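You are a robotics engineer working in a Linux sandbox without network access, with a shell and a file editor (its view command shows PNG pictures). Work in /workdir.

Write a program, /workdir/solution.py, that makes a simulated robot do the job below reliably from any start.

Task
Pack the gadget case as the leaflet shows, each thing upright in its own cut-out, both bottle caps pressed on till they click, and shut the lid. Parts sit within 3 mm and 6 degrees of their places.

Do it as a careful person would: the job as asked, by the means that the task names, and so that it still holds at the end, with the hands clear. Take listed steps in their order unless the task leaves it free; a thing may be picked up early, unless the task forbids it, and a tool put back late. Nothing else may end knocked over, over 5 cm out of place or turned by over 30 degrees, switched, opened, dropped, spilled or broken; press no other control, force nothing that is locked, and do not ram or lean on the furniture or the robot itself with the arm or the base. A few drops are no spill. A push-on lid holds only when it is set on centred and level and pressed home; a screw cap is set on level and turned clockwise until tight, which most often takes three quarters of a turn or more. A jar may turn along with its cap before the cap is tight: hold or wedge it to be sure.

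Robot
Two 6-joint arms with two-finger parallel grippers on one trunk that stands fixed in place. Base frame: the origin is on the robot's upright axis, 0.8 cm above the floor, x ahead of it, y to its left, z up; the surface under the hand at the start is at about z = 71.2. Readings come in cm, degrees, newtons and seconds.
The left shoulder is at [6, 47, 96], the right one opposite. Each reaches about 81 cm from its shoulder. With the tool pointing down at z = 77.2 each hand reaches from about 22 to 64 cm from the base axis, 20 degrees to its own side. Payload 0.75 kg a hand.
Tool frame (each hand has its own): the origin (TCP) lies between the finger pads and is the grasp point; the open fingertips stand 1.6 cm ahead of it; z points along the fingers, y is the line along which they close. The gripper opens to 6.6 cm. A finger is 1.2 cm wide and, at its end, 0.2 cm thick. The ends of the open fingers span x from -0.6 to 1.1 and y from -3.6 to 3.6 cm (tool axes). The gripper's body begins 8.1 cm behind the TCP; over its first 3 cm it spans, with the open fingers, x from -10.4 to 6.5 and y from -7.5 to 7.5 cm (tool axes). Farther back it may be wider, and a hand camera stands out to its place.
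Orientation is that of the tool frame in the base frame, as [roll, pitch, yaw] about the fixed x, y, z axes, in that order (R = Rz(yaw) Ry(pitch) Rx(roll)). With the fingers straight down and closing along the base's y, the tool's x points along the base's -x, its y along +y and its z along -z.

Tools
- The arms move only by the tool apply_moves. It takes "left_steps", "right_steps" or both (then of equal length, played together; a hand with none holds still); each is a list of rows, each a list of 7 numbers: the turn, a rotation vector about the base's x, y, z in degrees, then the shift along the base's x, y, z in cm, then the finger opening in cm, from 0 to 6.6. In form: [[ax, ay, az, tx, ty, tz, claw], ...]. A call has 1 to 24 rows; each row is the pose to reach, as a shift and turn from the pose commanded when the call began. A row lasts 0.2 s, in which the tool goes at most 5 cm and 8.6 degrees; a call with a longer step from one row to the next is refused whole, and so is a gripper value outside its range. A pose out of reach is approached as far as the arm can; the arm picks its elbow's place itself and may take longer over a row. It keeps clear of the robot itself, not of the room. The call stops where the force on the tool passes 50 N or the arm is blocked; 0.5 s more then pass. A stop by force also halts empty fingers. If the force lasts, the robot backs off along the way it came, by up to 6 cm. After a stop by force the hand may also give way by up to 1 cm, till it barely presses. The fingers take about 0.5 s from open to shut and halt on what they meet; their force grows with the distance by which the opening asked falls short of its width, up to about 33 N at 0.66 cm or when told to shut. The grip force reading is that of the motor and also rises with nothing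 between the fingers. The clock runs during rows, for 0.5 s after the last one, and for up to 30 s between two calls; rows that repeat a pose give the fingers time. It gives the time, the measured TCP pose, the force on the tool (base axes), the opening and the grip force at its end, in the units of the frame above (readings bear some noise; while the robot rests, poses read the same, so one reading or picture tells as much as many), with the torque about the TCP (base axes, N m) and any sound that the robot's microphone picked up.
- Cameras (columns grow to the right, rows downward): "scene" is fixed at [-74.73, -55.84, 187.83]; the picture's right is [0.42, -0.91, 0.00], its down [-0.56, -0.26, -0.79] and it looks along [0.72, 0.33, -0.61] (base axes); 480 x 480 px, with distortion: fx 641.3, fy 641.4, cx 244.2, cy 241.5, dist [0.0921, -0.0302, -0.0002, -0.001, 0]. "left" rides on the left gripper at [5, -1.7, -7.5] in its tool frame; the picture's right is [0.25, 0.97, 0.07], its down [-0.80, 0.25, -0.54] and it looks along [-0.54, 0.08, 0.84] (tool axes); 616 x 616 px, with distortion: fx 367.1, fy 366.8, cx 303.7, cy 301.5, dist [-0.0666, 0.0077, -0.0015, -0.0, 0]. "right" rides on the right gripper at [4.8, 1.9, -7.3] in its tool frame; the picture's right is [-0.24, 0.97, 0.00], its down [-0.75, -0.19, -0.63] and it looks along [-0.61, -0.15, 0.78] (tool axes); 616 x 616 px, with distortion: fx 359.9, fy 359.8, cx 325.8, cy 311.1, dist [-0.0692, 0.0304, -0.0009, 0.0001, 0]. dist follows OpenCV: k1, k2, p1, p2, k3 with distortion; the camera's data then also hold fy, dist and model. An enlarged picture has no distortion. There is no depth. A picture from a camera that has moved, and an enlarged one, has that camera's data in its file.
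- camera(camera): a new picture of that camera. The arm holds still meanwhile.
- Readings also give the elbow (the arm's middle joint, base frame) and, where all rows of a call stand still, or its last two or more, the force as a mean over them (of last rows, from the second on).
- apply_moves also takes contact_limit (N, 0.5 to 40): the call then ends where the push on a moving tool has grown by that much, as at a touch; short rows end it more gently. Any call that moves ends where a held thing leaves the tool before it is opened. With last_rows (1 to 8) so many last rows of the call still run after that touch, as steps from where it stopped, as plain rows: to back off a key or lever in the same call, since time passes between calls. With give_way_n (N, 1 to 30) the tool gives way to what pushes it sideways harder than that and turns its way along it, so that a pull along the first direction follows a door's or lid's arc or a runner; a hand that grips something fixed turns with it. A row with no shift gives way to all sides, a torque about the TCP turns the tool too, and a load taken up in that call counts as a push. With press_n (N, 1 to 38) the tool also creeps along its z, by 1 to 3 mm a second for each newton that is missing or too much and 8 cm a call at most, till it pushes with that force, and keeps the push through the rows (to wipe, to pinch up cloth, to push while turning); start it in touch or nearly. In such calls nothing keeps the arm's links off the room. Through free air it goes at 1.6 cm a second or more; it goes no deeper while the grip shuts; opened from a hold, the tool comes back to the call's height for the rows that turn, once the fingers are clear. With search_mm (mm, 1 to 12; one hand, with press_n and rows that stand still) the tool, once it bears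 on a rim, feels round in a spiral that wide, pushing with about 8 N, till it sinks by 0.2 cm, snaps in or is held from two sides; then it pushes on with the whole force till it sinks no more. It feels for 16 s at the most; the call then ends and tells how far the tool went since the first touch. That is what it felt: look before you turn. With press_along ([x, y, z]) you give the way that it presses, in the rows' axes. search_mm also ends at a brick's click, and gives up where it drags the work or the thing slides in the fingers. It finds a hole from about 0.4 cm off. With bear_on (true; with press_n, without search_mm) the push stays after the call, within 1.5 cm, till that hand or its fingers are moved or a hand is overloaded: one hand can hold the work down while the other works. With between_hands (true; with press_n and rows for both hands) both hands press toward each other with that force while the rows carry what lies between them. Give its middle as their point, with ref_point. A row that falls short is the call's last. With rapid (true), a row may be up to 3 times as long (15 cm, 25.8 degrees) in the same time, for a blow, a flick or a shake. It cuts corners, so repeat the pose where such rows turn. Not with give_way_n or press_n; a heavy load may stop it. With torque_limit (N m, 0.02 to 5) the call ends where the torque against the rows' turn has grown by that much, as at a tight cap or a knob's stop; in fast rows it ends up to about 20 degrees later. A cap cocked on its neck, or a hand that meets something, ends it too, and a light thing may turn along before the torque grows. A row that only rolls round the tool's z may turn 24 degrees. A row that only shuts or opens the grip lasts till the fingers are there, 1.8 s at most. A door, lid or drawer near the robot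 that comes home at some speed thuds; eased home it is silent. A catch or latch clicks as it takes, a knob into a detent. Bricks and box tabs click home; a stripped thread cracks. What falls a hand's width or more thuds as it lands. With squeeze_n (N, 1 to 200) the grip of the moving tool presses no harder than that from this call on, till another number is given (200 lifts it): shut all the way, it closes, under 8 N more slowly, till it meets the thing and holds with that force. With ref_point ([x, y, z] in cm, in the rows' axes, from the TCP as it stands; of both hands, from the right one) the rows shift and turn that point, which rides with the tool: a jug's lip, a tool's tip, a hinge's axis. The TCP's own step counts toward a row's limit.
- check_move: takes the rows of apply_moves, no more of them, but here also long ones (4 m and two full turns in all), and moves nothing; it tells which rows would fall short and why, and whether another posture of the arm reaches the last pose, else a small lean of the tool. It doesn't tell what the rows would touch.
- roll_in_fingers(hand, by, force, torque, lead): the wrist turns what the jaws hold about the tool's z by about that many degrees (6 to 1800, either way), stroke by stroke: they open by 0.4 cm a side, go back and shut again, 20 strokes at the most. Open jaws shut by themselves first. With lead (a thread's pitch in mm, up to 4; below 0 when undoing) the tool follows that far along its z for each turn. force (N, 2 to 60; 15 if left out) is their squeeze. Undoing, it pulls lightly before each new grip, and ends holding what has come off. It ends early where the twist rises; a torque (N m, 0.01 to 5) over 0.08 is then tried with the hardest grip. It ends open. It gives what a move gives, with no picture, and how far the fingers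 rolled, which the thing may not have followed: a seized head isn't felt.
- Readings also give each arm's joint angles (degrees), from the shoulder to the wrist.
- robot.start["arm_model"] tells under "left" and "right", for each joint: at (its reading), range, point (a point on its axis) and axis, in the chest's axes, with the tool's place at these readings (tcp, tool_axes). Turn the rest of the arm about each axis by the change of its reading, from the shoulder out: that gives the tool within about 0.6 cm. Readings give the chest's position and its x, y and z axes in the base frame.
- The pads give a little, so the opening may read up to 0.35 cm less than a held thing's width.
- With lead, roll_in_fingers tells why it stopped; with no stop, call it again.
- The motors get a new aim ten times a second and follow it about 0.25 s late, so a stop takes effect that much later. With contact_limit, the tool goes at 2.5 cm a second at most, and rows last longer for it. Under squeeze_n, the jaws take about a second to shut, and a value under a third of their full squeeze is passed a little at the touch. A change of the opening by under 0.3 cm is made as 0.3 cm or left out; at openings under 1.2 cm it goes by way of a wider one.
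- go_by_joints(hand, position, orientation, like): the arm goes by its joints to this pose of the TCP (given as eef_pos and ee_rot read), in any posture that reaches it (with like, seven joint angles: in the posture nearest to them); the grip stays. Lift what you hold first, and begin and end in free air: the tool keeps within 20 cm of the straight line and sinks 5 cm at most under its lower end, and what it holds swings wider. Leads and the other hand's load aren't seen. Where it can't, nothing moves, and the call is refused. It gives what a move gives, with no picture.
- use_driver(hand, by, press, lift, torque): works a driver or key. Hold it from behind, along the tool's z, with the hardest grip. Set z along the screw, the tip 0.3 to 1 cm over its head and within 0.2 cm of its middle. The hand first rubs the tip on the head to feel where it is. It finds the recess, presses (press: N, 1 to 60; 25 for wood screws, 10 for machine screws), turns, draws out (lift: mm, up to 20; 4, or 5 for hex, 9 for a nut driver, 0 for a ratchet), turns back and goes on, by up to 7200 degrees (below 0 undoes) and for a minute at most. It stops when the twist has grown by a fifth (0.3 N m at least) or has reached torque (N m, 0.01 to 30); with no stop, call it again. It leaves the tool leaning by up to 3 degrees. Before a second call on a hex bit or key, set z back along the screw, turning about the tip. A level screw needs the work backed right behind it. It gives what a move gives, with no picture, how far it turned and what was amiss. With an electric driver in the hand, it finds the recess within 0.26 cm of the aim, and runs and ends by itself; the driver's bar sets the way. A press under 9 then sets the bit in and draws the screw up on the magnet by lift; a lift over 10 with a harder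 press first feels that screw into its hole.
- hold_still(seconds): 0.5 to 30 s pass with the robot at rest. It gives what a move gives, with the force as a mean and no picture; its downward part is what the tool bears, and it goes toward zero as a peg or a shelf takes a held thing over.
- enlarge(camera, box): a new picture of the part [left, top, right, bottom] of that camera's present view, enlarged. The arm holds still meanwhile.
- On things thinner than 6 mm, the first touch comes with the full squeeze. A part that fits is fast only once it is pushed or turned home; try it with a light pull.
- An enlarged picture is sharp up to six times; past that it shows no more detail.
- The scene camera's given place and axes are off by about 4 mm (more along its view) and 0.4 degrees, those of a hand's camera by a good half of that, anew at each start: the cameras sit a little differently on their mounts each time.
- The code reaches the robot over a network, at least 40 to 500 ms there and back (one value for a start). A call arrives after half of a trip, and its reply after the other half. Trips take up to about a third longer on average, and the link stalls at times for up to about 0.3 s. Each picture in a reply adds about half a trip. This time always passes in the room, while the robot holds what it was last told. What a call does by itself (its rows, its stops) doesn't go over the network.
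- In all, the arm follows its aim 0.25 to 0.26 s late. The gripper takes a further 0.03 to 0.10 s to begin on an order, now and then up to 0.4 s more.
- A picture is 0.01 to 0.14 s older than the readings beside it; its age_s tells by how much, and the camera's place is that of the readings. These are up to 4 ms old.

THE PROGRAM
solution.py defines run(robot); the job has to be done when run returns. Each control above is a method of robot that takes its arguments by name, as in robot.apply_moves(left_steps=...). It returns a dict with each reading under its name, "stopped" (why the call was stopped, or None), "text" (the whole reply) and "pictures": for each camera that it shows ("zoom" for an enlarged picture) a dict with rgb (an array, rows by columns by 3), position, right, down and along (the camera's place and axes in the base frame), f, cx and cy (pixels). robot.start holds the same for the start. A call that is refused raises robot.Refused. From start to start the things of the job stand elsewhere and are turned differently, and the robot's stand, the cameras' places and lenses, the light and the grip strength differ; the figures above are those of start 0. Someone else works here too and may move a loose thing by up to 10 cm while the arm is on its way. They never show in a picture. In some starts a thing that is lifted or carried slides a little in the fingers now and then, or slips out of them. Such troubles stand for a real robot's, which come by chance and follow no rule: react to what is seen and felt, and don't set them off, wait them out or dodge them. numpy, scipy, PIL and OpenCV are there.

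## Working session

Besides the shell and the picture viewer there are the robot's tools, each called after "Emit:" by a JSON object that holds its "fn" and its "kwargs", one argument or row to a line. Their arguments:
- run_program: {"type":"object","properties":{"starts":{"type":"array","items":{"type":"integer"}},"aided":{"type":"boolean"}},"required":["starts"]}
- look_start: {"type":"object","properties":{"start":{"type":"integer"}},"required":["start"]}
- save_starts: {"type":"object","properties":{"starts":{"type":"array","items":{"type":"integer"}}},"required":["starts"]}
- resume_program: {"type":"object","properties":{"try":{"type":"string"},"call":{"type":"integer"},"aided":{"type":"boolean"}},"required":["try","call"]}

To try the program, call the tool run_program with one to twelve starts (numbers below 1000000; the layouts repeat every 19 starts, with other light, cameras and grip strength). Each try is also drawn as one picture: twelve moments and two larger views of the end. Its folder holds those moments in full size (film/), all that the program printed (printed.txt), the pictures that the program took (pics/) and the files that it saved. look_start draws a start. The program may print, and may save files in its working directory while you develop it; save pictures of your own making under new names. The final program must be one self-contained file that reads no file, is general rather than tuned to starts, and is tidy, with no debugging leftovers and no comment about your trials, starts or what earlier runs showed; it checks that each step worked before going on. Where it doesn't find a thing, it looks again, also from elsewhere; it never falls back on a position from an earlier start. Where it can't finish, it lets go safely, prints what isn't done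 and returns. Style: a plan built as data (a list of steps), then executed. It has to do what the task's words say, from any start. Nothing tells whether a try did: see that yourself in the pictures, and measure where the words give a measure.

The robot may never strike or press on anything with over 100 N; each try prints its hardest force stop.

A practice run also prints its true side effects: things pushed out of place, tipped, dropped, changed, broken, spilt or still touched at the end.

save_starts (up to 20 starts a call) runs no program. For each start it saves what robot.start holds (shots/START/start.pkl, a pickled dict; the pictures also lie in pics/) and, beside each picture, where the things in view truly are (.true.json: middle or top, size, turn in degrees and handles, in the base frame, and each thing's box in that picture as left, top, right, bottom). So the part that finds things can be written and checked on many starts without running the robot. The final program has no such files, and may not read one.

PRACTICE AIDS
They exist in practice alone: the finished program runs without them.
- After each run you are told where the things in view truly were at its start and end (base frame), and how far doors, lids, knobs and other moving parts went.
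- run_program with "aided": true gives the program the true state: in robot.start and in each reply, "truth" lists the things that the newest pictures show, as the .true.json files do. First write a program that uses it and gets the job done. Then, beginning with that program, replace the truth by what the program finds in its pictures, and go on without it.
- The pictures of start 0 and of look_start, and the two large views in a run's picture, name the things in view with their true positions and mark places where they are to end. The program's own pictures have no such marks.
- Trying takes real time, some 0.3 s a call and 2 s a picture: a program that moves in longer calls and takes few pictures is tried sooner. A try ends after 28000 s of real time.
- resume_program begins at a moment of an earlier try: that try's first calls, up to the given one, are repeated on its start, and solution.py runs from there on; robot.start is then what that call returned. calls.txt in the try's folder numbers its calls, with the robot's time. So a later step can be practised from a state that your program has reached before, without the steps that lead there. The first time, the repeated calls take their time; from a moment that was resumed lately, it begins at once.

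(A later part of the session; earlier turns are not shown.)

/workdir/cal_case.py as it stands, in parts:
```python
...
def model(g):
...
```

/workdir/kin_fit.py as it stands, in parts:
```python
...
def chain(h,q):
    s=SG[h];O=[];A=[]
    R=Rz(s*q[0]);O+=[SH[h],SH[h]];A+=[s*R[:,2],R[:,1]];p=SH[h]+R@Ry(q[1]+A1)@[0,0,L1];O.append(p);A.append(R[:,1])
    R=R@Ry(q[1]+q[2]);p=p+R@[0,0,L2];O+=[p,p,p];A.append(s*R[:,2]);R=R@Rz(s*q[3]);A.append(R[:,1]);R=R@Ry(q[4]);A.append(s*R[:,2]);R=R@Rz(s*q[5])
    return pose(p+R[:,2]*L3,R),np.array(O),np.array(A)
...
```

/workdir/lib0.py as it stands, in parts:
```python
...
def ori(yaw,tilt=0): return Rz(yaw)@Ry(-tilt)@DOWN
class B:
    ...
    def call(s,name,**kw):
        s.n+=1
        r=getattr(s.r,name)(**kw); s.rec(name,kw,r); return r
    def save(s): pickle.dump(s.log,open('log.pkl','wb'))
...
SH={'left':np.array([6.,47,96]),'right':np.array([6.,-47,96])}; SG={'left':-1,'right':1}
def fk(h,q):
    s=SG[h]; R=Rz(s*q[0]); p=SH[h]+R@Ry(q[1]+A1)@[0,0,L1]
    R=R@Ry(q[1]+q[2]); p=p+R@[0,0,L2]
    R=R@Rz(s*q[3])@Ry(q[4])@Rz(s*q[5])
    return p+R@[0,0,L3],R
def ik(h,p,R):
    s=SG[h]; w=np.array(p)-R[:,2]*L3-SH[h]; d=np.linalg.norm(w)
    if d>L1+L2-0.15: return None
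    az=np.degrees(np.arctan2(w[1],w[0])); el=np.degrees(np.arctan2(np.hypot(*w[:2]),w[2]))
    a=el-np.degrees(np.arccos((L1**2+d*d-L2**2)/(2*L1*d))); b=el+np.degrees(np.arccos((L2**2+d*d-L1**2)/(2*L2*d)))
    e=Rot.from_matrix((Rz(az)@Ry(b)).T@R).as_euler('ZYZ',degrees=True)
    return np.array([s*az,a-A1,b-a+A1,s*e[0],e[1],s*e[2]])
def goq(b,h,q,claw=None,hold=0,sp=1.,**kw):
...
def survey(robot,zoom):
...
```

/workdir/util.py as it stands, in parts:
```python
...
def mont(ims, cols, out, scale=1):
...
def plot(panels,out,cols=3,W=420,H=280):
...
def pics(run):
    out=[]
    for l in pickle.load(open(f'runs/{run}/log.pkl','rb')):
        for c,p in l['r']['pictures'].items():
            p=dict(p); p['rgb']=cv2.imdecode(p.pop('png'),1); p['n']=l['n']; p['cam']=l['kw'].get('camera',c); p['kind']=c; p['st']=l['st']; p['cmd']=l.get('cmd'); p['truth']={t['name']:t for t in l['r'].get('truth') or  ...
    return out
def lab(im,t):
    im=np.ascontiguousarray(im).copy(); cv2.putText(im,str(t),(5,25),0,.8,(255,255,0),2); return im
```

View /workdir/tmp/a.png

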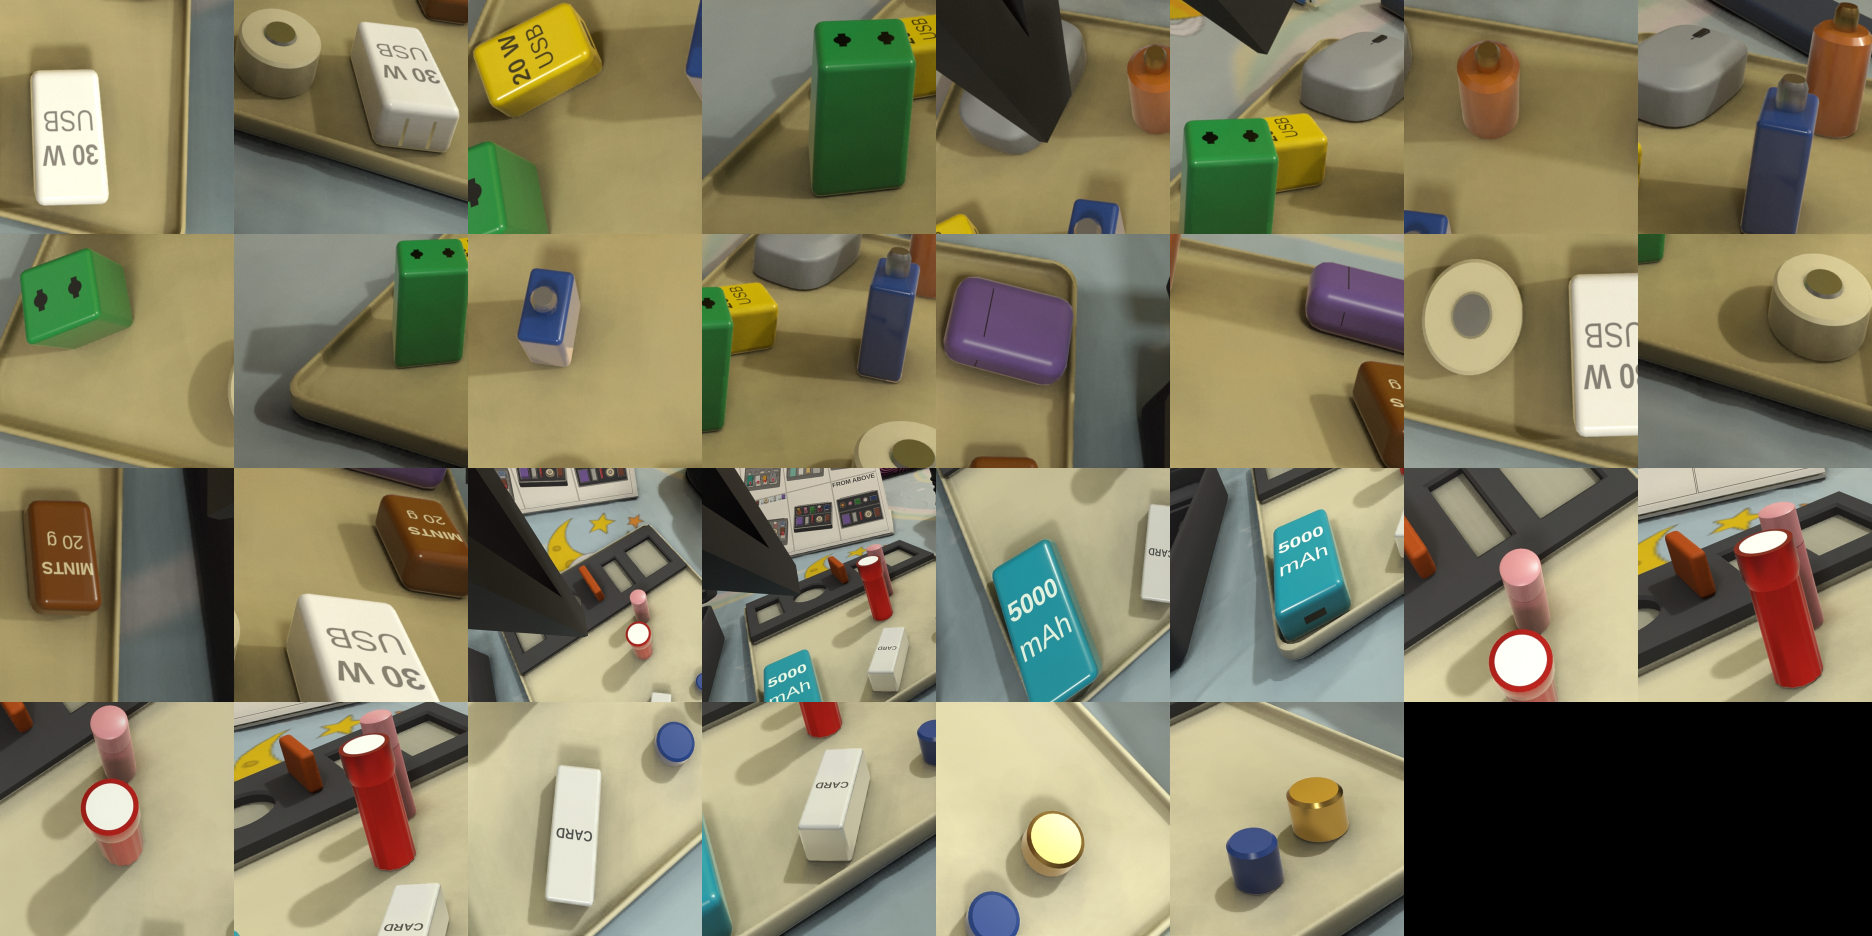

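```bash
cd /workdir
cat lib0.py > solution.py; cat >> solution.py <<'E'
def both(b,Q,n,hold):
    kw={}
    for h in SH:
        p0,R0=b.cmd[h];q0=ik(h,p0,R0);P=[fk(h,q0+(Q[h]-q0)*min(i/n,1)) for i in range(1,n+hold+1)]
        kw[h+'_steps']=np.array([[*Rot.from_matrix(R@R0.T).as_rotvec(degrees=True),*(p-p0),6.6] for p,R in P]).tolist(); b.cmd[h]=P[-1]
    r=b.call('apply_moves',**kw); b.log[-1]['nh']=(n,hold)
    if r['stopped'] or 'reach' in r['text']: print(b.n,'stop')
def run(robot):
    b=B(robot)
    for h in SH:
        p,R=np.array([24.,-SG[h]*45,102]),ori(0)
        b.call('go_by_joints',hand=h,position=p.tolist(),orientation=[180,0,180]); b.cmd[h]=(p,R)
    rng=np.random.default_rng(0)
    for q0 in ([15,45,55,-20,60,40],[15,15,100,10,70,-60],[20,30,80,0,60,120]):
        q0=np.array(q0,float)
        for h in SH: goq(b,h,q0,hold=3)
        for i in range(8): both(b,{h:q0 for h in SH},1,i%4)
        for i in range(70):
            q=q0+rng.normal(size=6)*[.8,2,2,1,1,1.5]
            both(b,{h:q for h in SH},[4,4,10,4][i%4],[0,3,3,6][i%4])
    b.save()
E
```

```text
(no output)
```

Emit:
{"fn": "run_program", "kwargs": {
  "starts": [0,4],
  "aided": true
}}

```text
start 0: the program ran to its end; ended at 529 s after 242 calls; force stops 0; side effects: none; picture: runs/008_start0/film.png
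truly, at the start (base frame, cm): gadget case middle [50.7, 5.5, 73.6], turned -106.0 degrees; foam insert middle [50.4, -29.2, 73.5], turned 77.0 degrees; mini battery bank middle [36.4, -17.9, 72.7], turned 75.0 degrees; folding charger middle [48.1, 27.9, 72.8], turned 65.0 degrees; fast charger middle [57.0, 44.4, 72.8], turned -58.0 degrees; travel mouse middle [67.6, 39.4, 72.9], turned 24.0 degrees; cologne bottle middle [49.1, 45.8, 74.7], turned -40.0 degrees; lip balm middle [38.7, -32.6, 74.7], turned 17.0 degrees; travel adaptor middle [39.7, -26.0, 74.1], turned 37.0 degrees; mini flashlight middle [65.6, 31.9, 74.8], turned 80.0 degrees; body mist bottle middle [59.7, 35.6, 74.5], turned 74.0 degrees; earbud case middle [65.3, 25.8, 72.7], turned -145.0 degrees; card reader middle [30.8, -22.6, 72.5], turned -81.0 degrees; cable reel middle [50.3, 35.8, 72.7], turned -65.0 degrees; mint tin middle [56.0, 28.4, 72.5], turned -100.0 degrees; cologne cap middle [27.8, -35.3, 72.4], turned 114.0 degrees
truly, at the end (base frame, cm): gadget case middle [50.7, 5.5, 73.6], turned -106.0 degrees; foam insert middle [50.4, -29.2, 73.5], turned 77.0 degrees; mini battery bank middle [36.4, -17.9, 72.7], turned 75.0 degrees; folding charger middle [48.1, 27.9, 72.8], turned 65.0 degrees; fast charger middle [57.0, 44.4, 72.8], turned -58.0 degrees; travel mouse middle [67.6, 39.4, 72.9], turned 24.0 degrees; cologne bottle middle [49.1, 45.8, 74.7], turned -40.0 degrees; lip balm middle [38.7, -32.6, 74.7], turned 17.0 degrees; travel adaptor middle [39.7, -26.0, 74.1], turned 37.0 degrees; mini flashlight middle [65.6, 31.9, 74.8], turned 80.0 degrees; body mist bottle middle [59.7, 35.6, 74.5], turned 74.0 degrees; earbud case middle [65.3, 25.8, 72.7], turned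 -145.0 degrees; card reader middle [30.8, -22.6, 72.5], turned -81.0 degrees; cable reel middle [50.3, 35.8, 72.7], turned -65.0 degrees; mint tin middle [56.0, 28.4, 72.5], turned -100.0 degrees; cologne cap middle [27.8, -35.3, 72.4], turned 114.0 degrees

start 4: the program ran to its end; ended at 529 s after 242 calls; force stops 0; side effects: none; picture: runs/008_start4/film.png
truly, at the start (base frame, cm): gadget case middle [47.3, 3.5, 73.7], turned -90.0 degrees; foam insert middle [51.7, -28.4, 73.6], turned 86.0 degrees; mini battery bank middle [37.7, -17.5, 72.8], turned 4.0 degrees; folding charger middle [39.8, 24.3, 72.9], turned -44.0 degrees; fast charger middle [48.3, 44.6, 72.9], turned 28.0 degrees; travel mouse middle [55.1, 41.7, 73.0], turned 143.0 degrees; cologne bottle middle [55.9, 32.4, 74.9], turned 95.0 degrees; lip balm middle [43.9, -32.3, 74.9], turned 98.0 degrees; travel adaptor middle [41.1, -24.2, 74.2], turned 102.0 degrees; mini flashlight middle [41.1, 44.3, 75.0], turned -32.0 degrees; body mist bottle middle [48.9, 36.5, 74.7], turned 40.0 degrees; earbud case middle [54.4, 24.7, 72.8], turned -140.0 degrees; card reader middle [35.3, -25.4, 72.6], turned -79.0 degrees; cable reel middle [38.0, 36.0, 72.8], turned -118.0 degrees; mint tin middle [45.7, 27.1, 72.6], turned -176.0 degrees; cologne cap middle [33.7, -40.0, 72.5], turned 159.0 degrees
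truly, at the end (base frame, cm): gadget case middle [47.3, 3.5, 73.7], turned -90.0 degrees; foam insert middle [51.7, -28.4, 73.6], turned 86.0 degrees; mini battery bank middle [37.7, -17.5, 72.8], turned 4.0 degrees; folding charger middle [39.8, 24.3, 72.9], turned -44.0 degrees; fast charger middle [48.3, 44.6, 72.9], turned 28.0 degrees; travel mouse middle [55.1, 41.7, 73.0], turned 143.0 degrees; cologne bottle middle [55.9, 32.4, 74.9], turned 95.0 degrees; lip balm middle [43.9, -32.3, 74.9], turned 98.0 degrees; travel adaptor middle [41.1, -24.2, 74.2], turned 102.0 degrees; mini flashlight middle [41.1, 44.3, 75.0], turned -32.0 degrees; body mist bottle middle [48.9, 36.5, 74.7], turned 40.0 degrees; earbud case middle [54.4, 24.7, 72.8], turned -140.0 degrees; card reader middle [35.3, -25.4, 72.6], turned -79.0 degrees; cable reel middle [38.0, 36.0, 72.8], turned -118.0 degrees; mint tin middle [45.7, 27.1, 72.6], turned -176.0 degrees; cologne cap middle [33.7, -40.0, 72.5], turned 159.0 degrees
```

```bash
cd /workdir; rm -f tmp/*.png; cat > an2.py <<'E'
from kin_fit import *
from lib0 import ik
np.set_printoptions(precision=2,suppress=True,linewidth=170)
def tauf(h,q):
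    T,O,A=chain(h,q);masses=[(.8,(O[1]+O[2]*2)/3,1),(.75,(O[2]+O[3])/2,2),(.85,tf(T,np.array([-1.5,0,-11.])),5)]
    return np.array([sum(m*9.81*np.cross(c-O[j],[0,0,-1])@A[j]/100 for m,c,k in masses if j<=k) for j in range(6)])
PP=[]
for run in ('008_start0','008_start4'):
  L=pickle.load(open(f'runs/{run}/log.pkl','rb'))[3:]
  for h in SH:
    QC=np.array([ik(h,*l['cmd'][h]) for l in L]);Q=np.array([np.delete(l['st'][h+'_joint angles'],2) for l in L]);E=Q-QC;D=np.r_[Q[:1]*0,np.diff(Q,axis=0)]
    W=np.r_[Q[:1]*0,QC[1:]-Q[:-1]]
    print(run,h)
    if h=='left' and run[-1]=='0': print(E[1:10])
    for k in range(3):
        s=np.arange(k*80+10,k*80+80);print(' tau',tauf(h,Q[s].mean(0)))
        for sg in(1,-1):
            M=[E[s,j][D[s,j]*sg>[.5,.8,.8,.6,.6,.6][j]] for j in range(6)];print('  ',sg,np.array([m.mean() for m in M]),np.array([m.std() for m in M]))
    if h=='left':
      s=np.arange(10,80)
      for j in range(6): PP.append((f'j{j} q-cmd vs cmd-qprev',[(W[s[i::4],j],E[s[i::4],j],1) for i in range(4)]))
plot(PP,'tmp/a.png',6,300,260)
E
python3 an2.py
```

```text
008_start0 left
[[-0.2  0.8  0.8  0.3  0.4 -0.4]
 [-0.2  0.8  0.8  0.3  0.4 -0.4]
 [-0.2  0.8  0.8  0.3  0.4 -0.4]
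 [-0.2  0.8  0.8  0.3  0.4 -0.4]
 [-0.2  0.8  0.8  0.3  0.4 -0.4]
 [-0.2  0.8  0.8  0.3  0.4 -0.4]
 [-0.2  0.8  0.8  0.3  0.4 -0.4]
 [-0.2  0.8  0.8  0.3  0.4 -0.4]
 [-0.2  0.8  0.8  0.3  0.4 -0.4]]
 tau [ 0.    9.3   3.86  0.27  0.29 -0.01]
   1 [-0.28  0.6   0.22  0.07  0.2  -0.32] [0.07 0.16 0.24 0.16 0.26 0.2 ]
   -1 [0.28 2.25 0.98 0.34 0.21 0.02] [0.08 0.19 0.34 0.16 0.23 0.16]
 tau [ 0.    6.14  3.2  -0.2  -0.03  0.02]
   1 [-0.24  0.36 -0.   -0.31 -0.02 -0.21] [0.07 0.13 0.17 0.1  0.19 0.15]
   -1 [ 0.34  1.59  0.93 -0.06  0.15  0.37] [0.1  0.14 0.16 0.11 0.18 0.2 ]
 tau [0.   7.72 3.37 0.1  0.04 0.01]
   1 [-0.25  0.42  0.18  0.   -0.04 -0.33] [0.06 0.1  0.22 0.15 0.2  0.17]
   -1 [ 0.33  1.87  1.04  0.26 -0.02  0.17] [0.07 0.12 0.2  0.14 0.21 0.2 ]
008_start0 right
 tau [ 0.    9.3   3.86  0.27  0.29 -0.01]
   1 [-0.29  0.62  0.09  0.14  0.26 -0.37] [0.09 0.15 0.29 0.13 0.27 0.17]
   -1 [0.25 2.25 0.94 0.3  0.23 0.08] [0.08 0.17 0.29 0.14 0.23 0.19]
 tau [ 0.    6.14  3.2  -0.2  -0.03  0.02]
   1 [-0.28  0.31  0.09 -0.33 -0.03 -0.27] [0.12 0.13 0.16 0.12 0.15 0.19]
   -1 [ 0.34  1.52  0.93 -0.08  0.09  0.36] [0.13 0.13 0.17 0.14 0.18 0.22]
 tau [0.   7.72 3.37 0.1  0.04 0.01]
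   1 [-0.28  0.37  0.15  0.07  0.   -0.38] [0.06 0.13 0.22 0.17 0.2  0.2 ]
   -1 [0.31 1.88 1.03 0.19 0.03 0.2 ] [0.11 0.11 0.22 0.15 0.16 0.19]
008_start4 left
 tau [ 0.    9.3   3.86  0.27  0.29 -0.01]
   1 [-0.27  0.6   0.19  0.11  0.16 -0.45] [0.08 0.17 0.3  0.13 0.34 0.2 ]
   -1 [0.21 2.32 0.88 0.36 0.17 0.14] [0.11 0.2  0.43 0.19 0.22 0.23]
 tau [ 0.    6.14  3.21 -0.2  -0.03  0.02]
   1 [-0.17  0.35  0.11 -0.27 -0.04 -0.28] [0.09 0.12 0.17 0.11 0.15 0.14]
   -1 [ 0.31  1.53  0.9  -0.05  0.08  0.38] [0.12 0.16 0.19 0.13 0.18 0.19]
 tau [0.   7.72 3.37 0.1  0.04 0.01]
   1 [-0.26  0.42  0.17  0.01 -0.03 -0.43] [0.11 0.19 0.29 0.14 0.32 0.12]
   -1 [ 0.24  1.92  0.89  0.22 -0.08  0.24] [0.1  0.14 0.35 0.12 0.18 0.2 ]
008_start4 right
 tau [ 0.    9.3   3.86  0.27  0.29 -0.01]
   1 [-0.23  0.58  0.29  0.08  0.17 -0.34] [0.08 0.2  0.28 0.16 0.28 0.2 ]
   -1 [0.22 2.31 1.08 0.35 0.15 0.09] [0.11 0.15 0.38 0.16 0.25 0.21]
 tau [ 0.    6.14  3.2  -0.2  -0.03  0.02]
   1 [-0.25  0.31  0.09 -0.34 -0.03 -0.23] [0.12 0.19 0.18 0.12 0.18 0.16]
   -1 [ 0.33  1.6   0.86 -0.11  0.08  0.32] [0.1  0.14 0.24 0.12 0.22 0.13]
 tau [0.   7.72 3.37 0.1  0.04 0.01]
   1 [-0.23  0.44  0.12  0.02  0.   -0.32] [0.09 0.25 0.32 0.12 0.24 0.21]
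   -1 [ 0.29  1.91  0.92  0.19 -0.03  0.24] [0.13 0.2  0.3  0.14 0.23 0.18]
```

View /workdir/tmp/a.png

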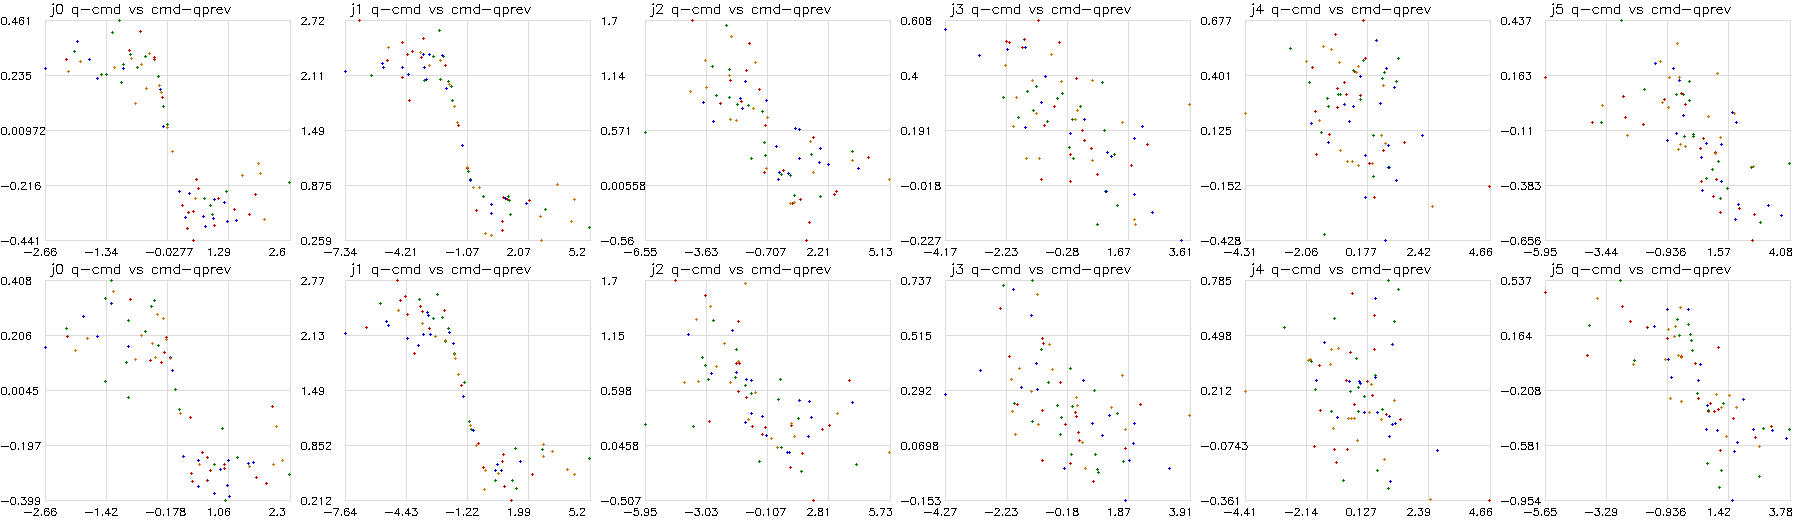

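```bash
cd /workdir
python3 -c "
from util import *
P={p['n']:p for p in pics('007_start9') if 'of' not in p}
print([(n,p['cam'][0],p['st'][p['cam']+'_grip_width'] if p['cam']!='scene' else 0) for n,p in P.items()])
g=lambda im:(255*(im/255.)**.7).astype(np.uint8)
N=[n for n,p in P.items() if p['cam']!='scene' and p['st'][p['cam']+'_grip_width']<5]
mont([lab(g(P[n]['rgb'][::-1,::-1]),n) for n in [19,21,25,N[1],N[2],N[3]] if n in P],3,'tmp/a.png',.9)
"
```

```text
[(0, 'l', 6.6), (3, 's', 0), (4, 's', 0), (6, 'l', 6.6), (8, 'l', 6.6), (10, 'l', 6.6), (12, 'l', 6.6), (14, 'l', 6.6), (17, 'l', 6.6), (19, 'l', 6.6), (21, 'l', 6.6), (23, 'l', 6.6), (25, 'l', 6.6), (36, 'l', 4.01), (38, 'l', 1.99), (40, 'l', 6.6), (51, 'l', 6.6), (62, 'l', 6.6), (74, 'r', 6.6), (76, 'r', 6.6), (78, 'r', 6.6), (80, 'r', 6.6), (82, 'r', 6.6), (85, 'r', 6.6), (87, 'r', 6.6), (89, 'r', 6.6), (91, 'r', 6.6), (99, 'r', 4.01), (101, 'r', 1.99), (103, 'r', 6.6), (111, 'r', 6.6), (119, 'r', 6.6)]
```

View /workdir/tmp/a.png

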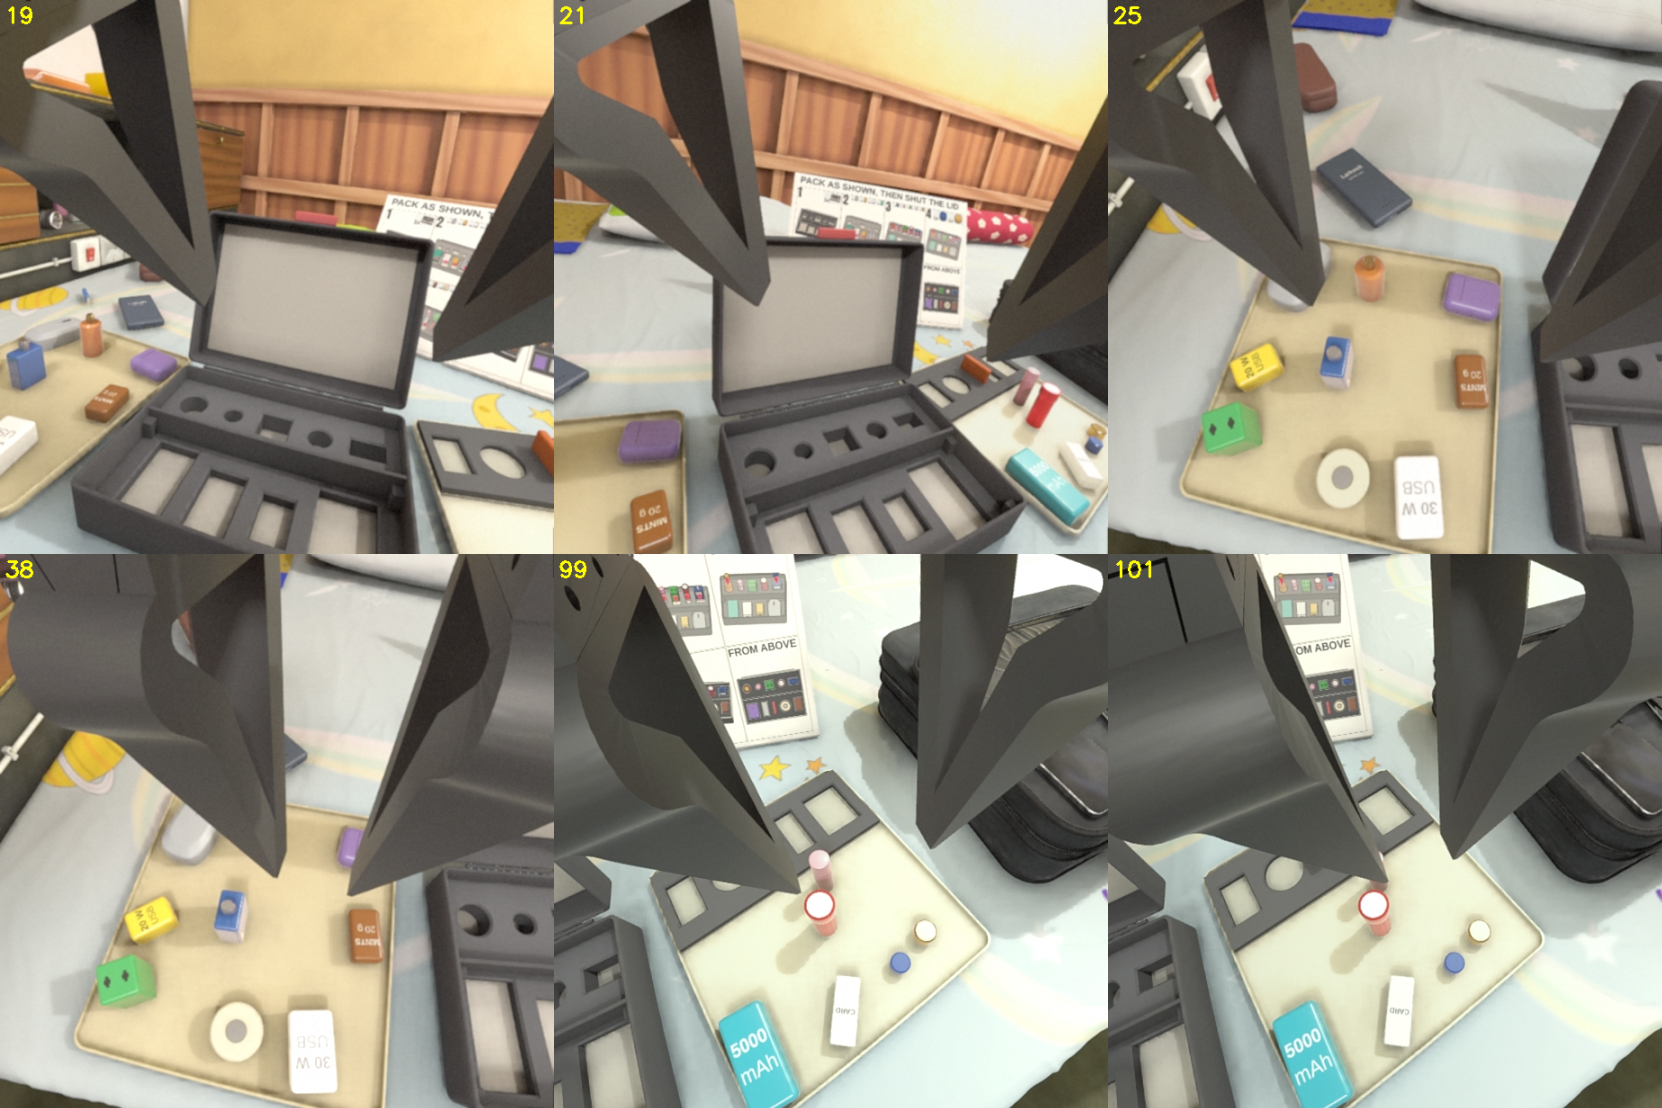

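```bash
cd /workdir && ls -la . runs tmp
```

```text
.:
total 80
drwxr-xr-x  7 agent agent 4096 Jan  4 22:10 .
drwxr-xr-x 22 root  root  4096 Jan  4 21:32 ..
-rw-r--r--  1 agent agent 1240 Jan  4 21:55 an1.py
-rw-r--r--  1 agent agent 1182 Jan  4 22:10 an2.py
-rw-r--r--  1 agent agent 6581 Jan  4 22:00 cal_case.py
-rw-r--r--  1 agent agent 3325 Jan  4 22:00 geo.py
-rw-r--r--  1 agent agent 2771 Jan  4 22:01 kin_fit.py
-rw-r--r--  1 agent agent 6942 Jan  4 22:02 lib0.py
drwxr-xr-x  2 agent agent 4096 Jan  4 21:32 pics
drwxr-xr-x 21 agent agent 4096 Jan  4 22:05 runs
drwxr-xr-x 22 agent agent 4096 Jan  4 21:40 shots
-rw-r--r--  1 agent agent 7949 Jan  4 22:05 solution.py
drwxr-xr-x  3 agent agent 4096 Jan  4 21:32 start0
drwxr-xr-x  2 agent agent 4096 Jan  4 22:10 tmp
-rw-r--r--  1 agent agent 2265 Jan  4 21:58 util.py

runs:
total 84
drwxr-xr-x 21 agent agent 4096 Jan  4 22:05 .
drwxr-xr-x  7 agent agent 4096 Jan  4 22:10 ..
drwxr-xr-x  3 agent agent 4096 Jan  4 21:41 002_start1
drwxr-xr-x  4 agent agent 4096 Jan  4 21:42 003_start0
drwxr-xr-x  4 agent agent 4096 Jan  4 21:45 004_start0
drwxr-xr-x  4 agent agent 4096 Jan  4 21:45 004_start1
drwxr-xr-x  4 agent agent 4096 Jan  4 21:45 004_start10
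drwxr-xr-x  4 agent agent 4096 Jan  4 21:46 004_start11
drwxr-xr-x  4 agent agent 4096 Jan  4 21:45 004_start2
drwxr-xr-x  4 agent agent 4096 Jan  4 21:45 004_start3
drwxr-xr-x  4 agent agent 4096 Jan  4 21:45 004_start4
drwxr-xr-x  4 agent agent 4096 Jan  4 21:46 004_start5
drwxr-xr-x  4 agent agent 4096 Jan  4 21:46 004_start6
drwxr-xr-x  4 agent agent 4096 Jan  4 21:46 004_start7
drwxr-xr-x  4 agent agent 4096 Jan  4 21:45 004_start8
drwxr-xr-x  4 agent agent 4096 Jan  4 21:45 004_start9
drwxr-xr-x  4 agent agent 4096 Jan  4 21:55 005_start0
drwxr-xr-x  4 agent agent 4096 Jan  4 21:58 006_start1
drwxr-xr-x  4 agent agent 4096 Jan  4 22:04 007_start9
drwxr-xr-x  4 agent agent 4096 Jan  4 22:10 008_start0
drwxr-xr-x  4 agent agent 4096 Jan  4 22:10 008_start4

tmp:
total 162264
drwxr-xr-x 2 agent agent     4096 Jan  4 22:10 .
drwxr-xr-x 7 agent agent     4096 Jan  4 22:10 ..
-rw-r--r-- 1 agent agent  2201804 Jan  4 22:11 a.png
-rw-r--r-- 1 agent agent 89622134 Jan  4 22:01 cal1.pkl
-rw-r--r-- 1 agent agent 74318809 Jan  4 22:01 cal2.pkl
```

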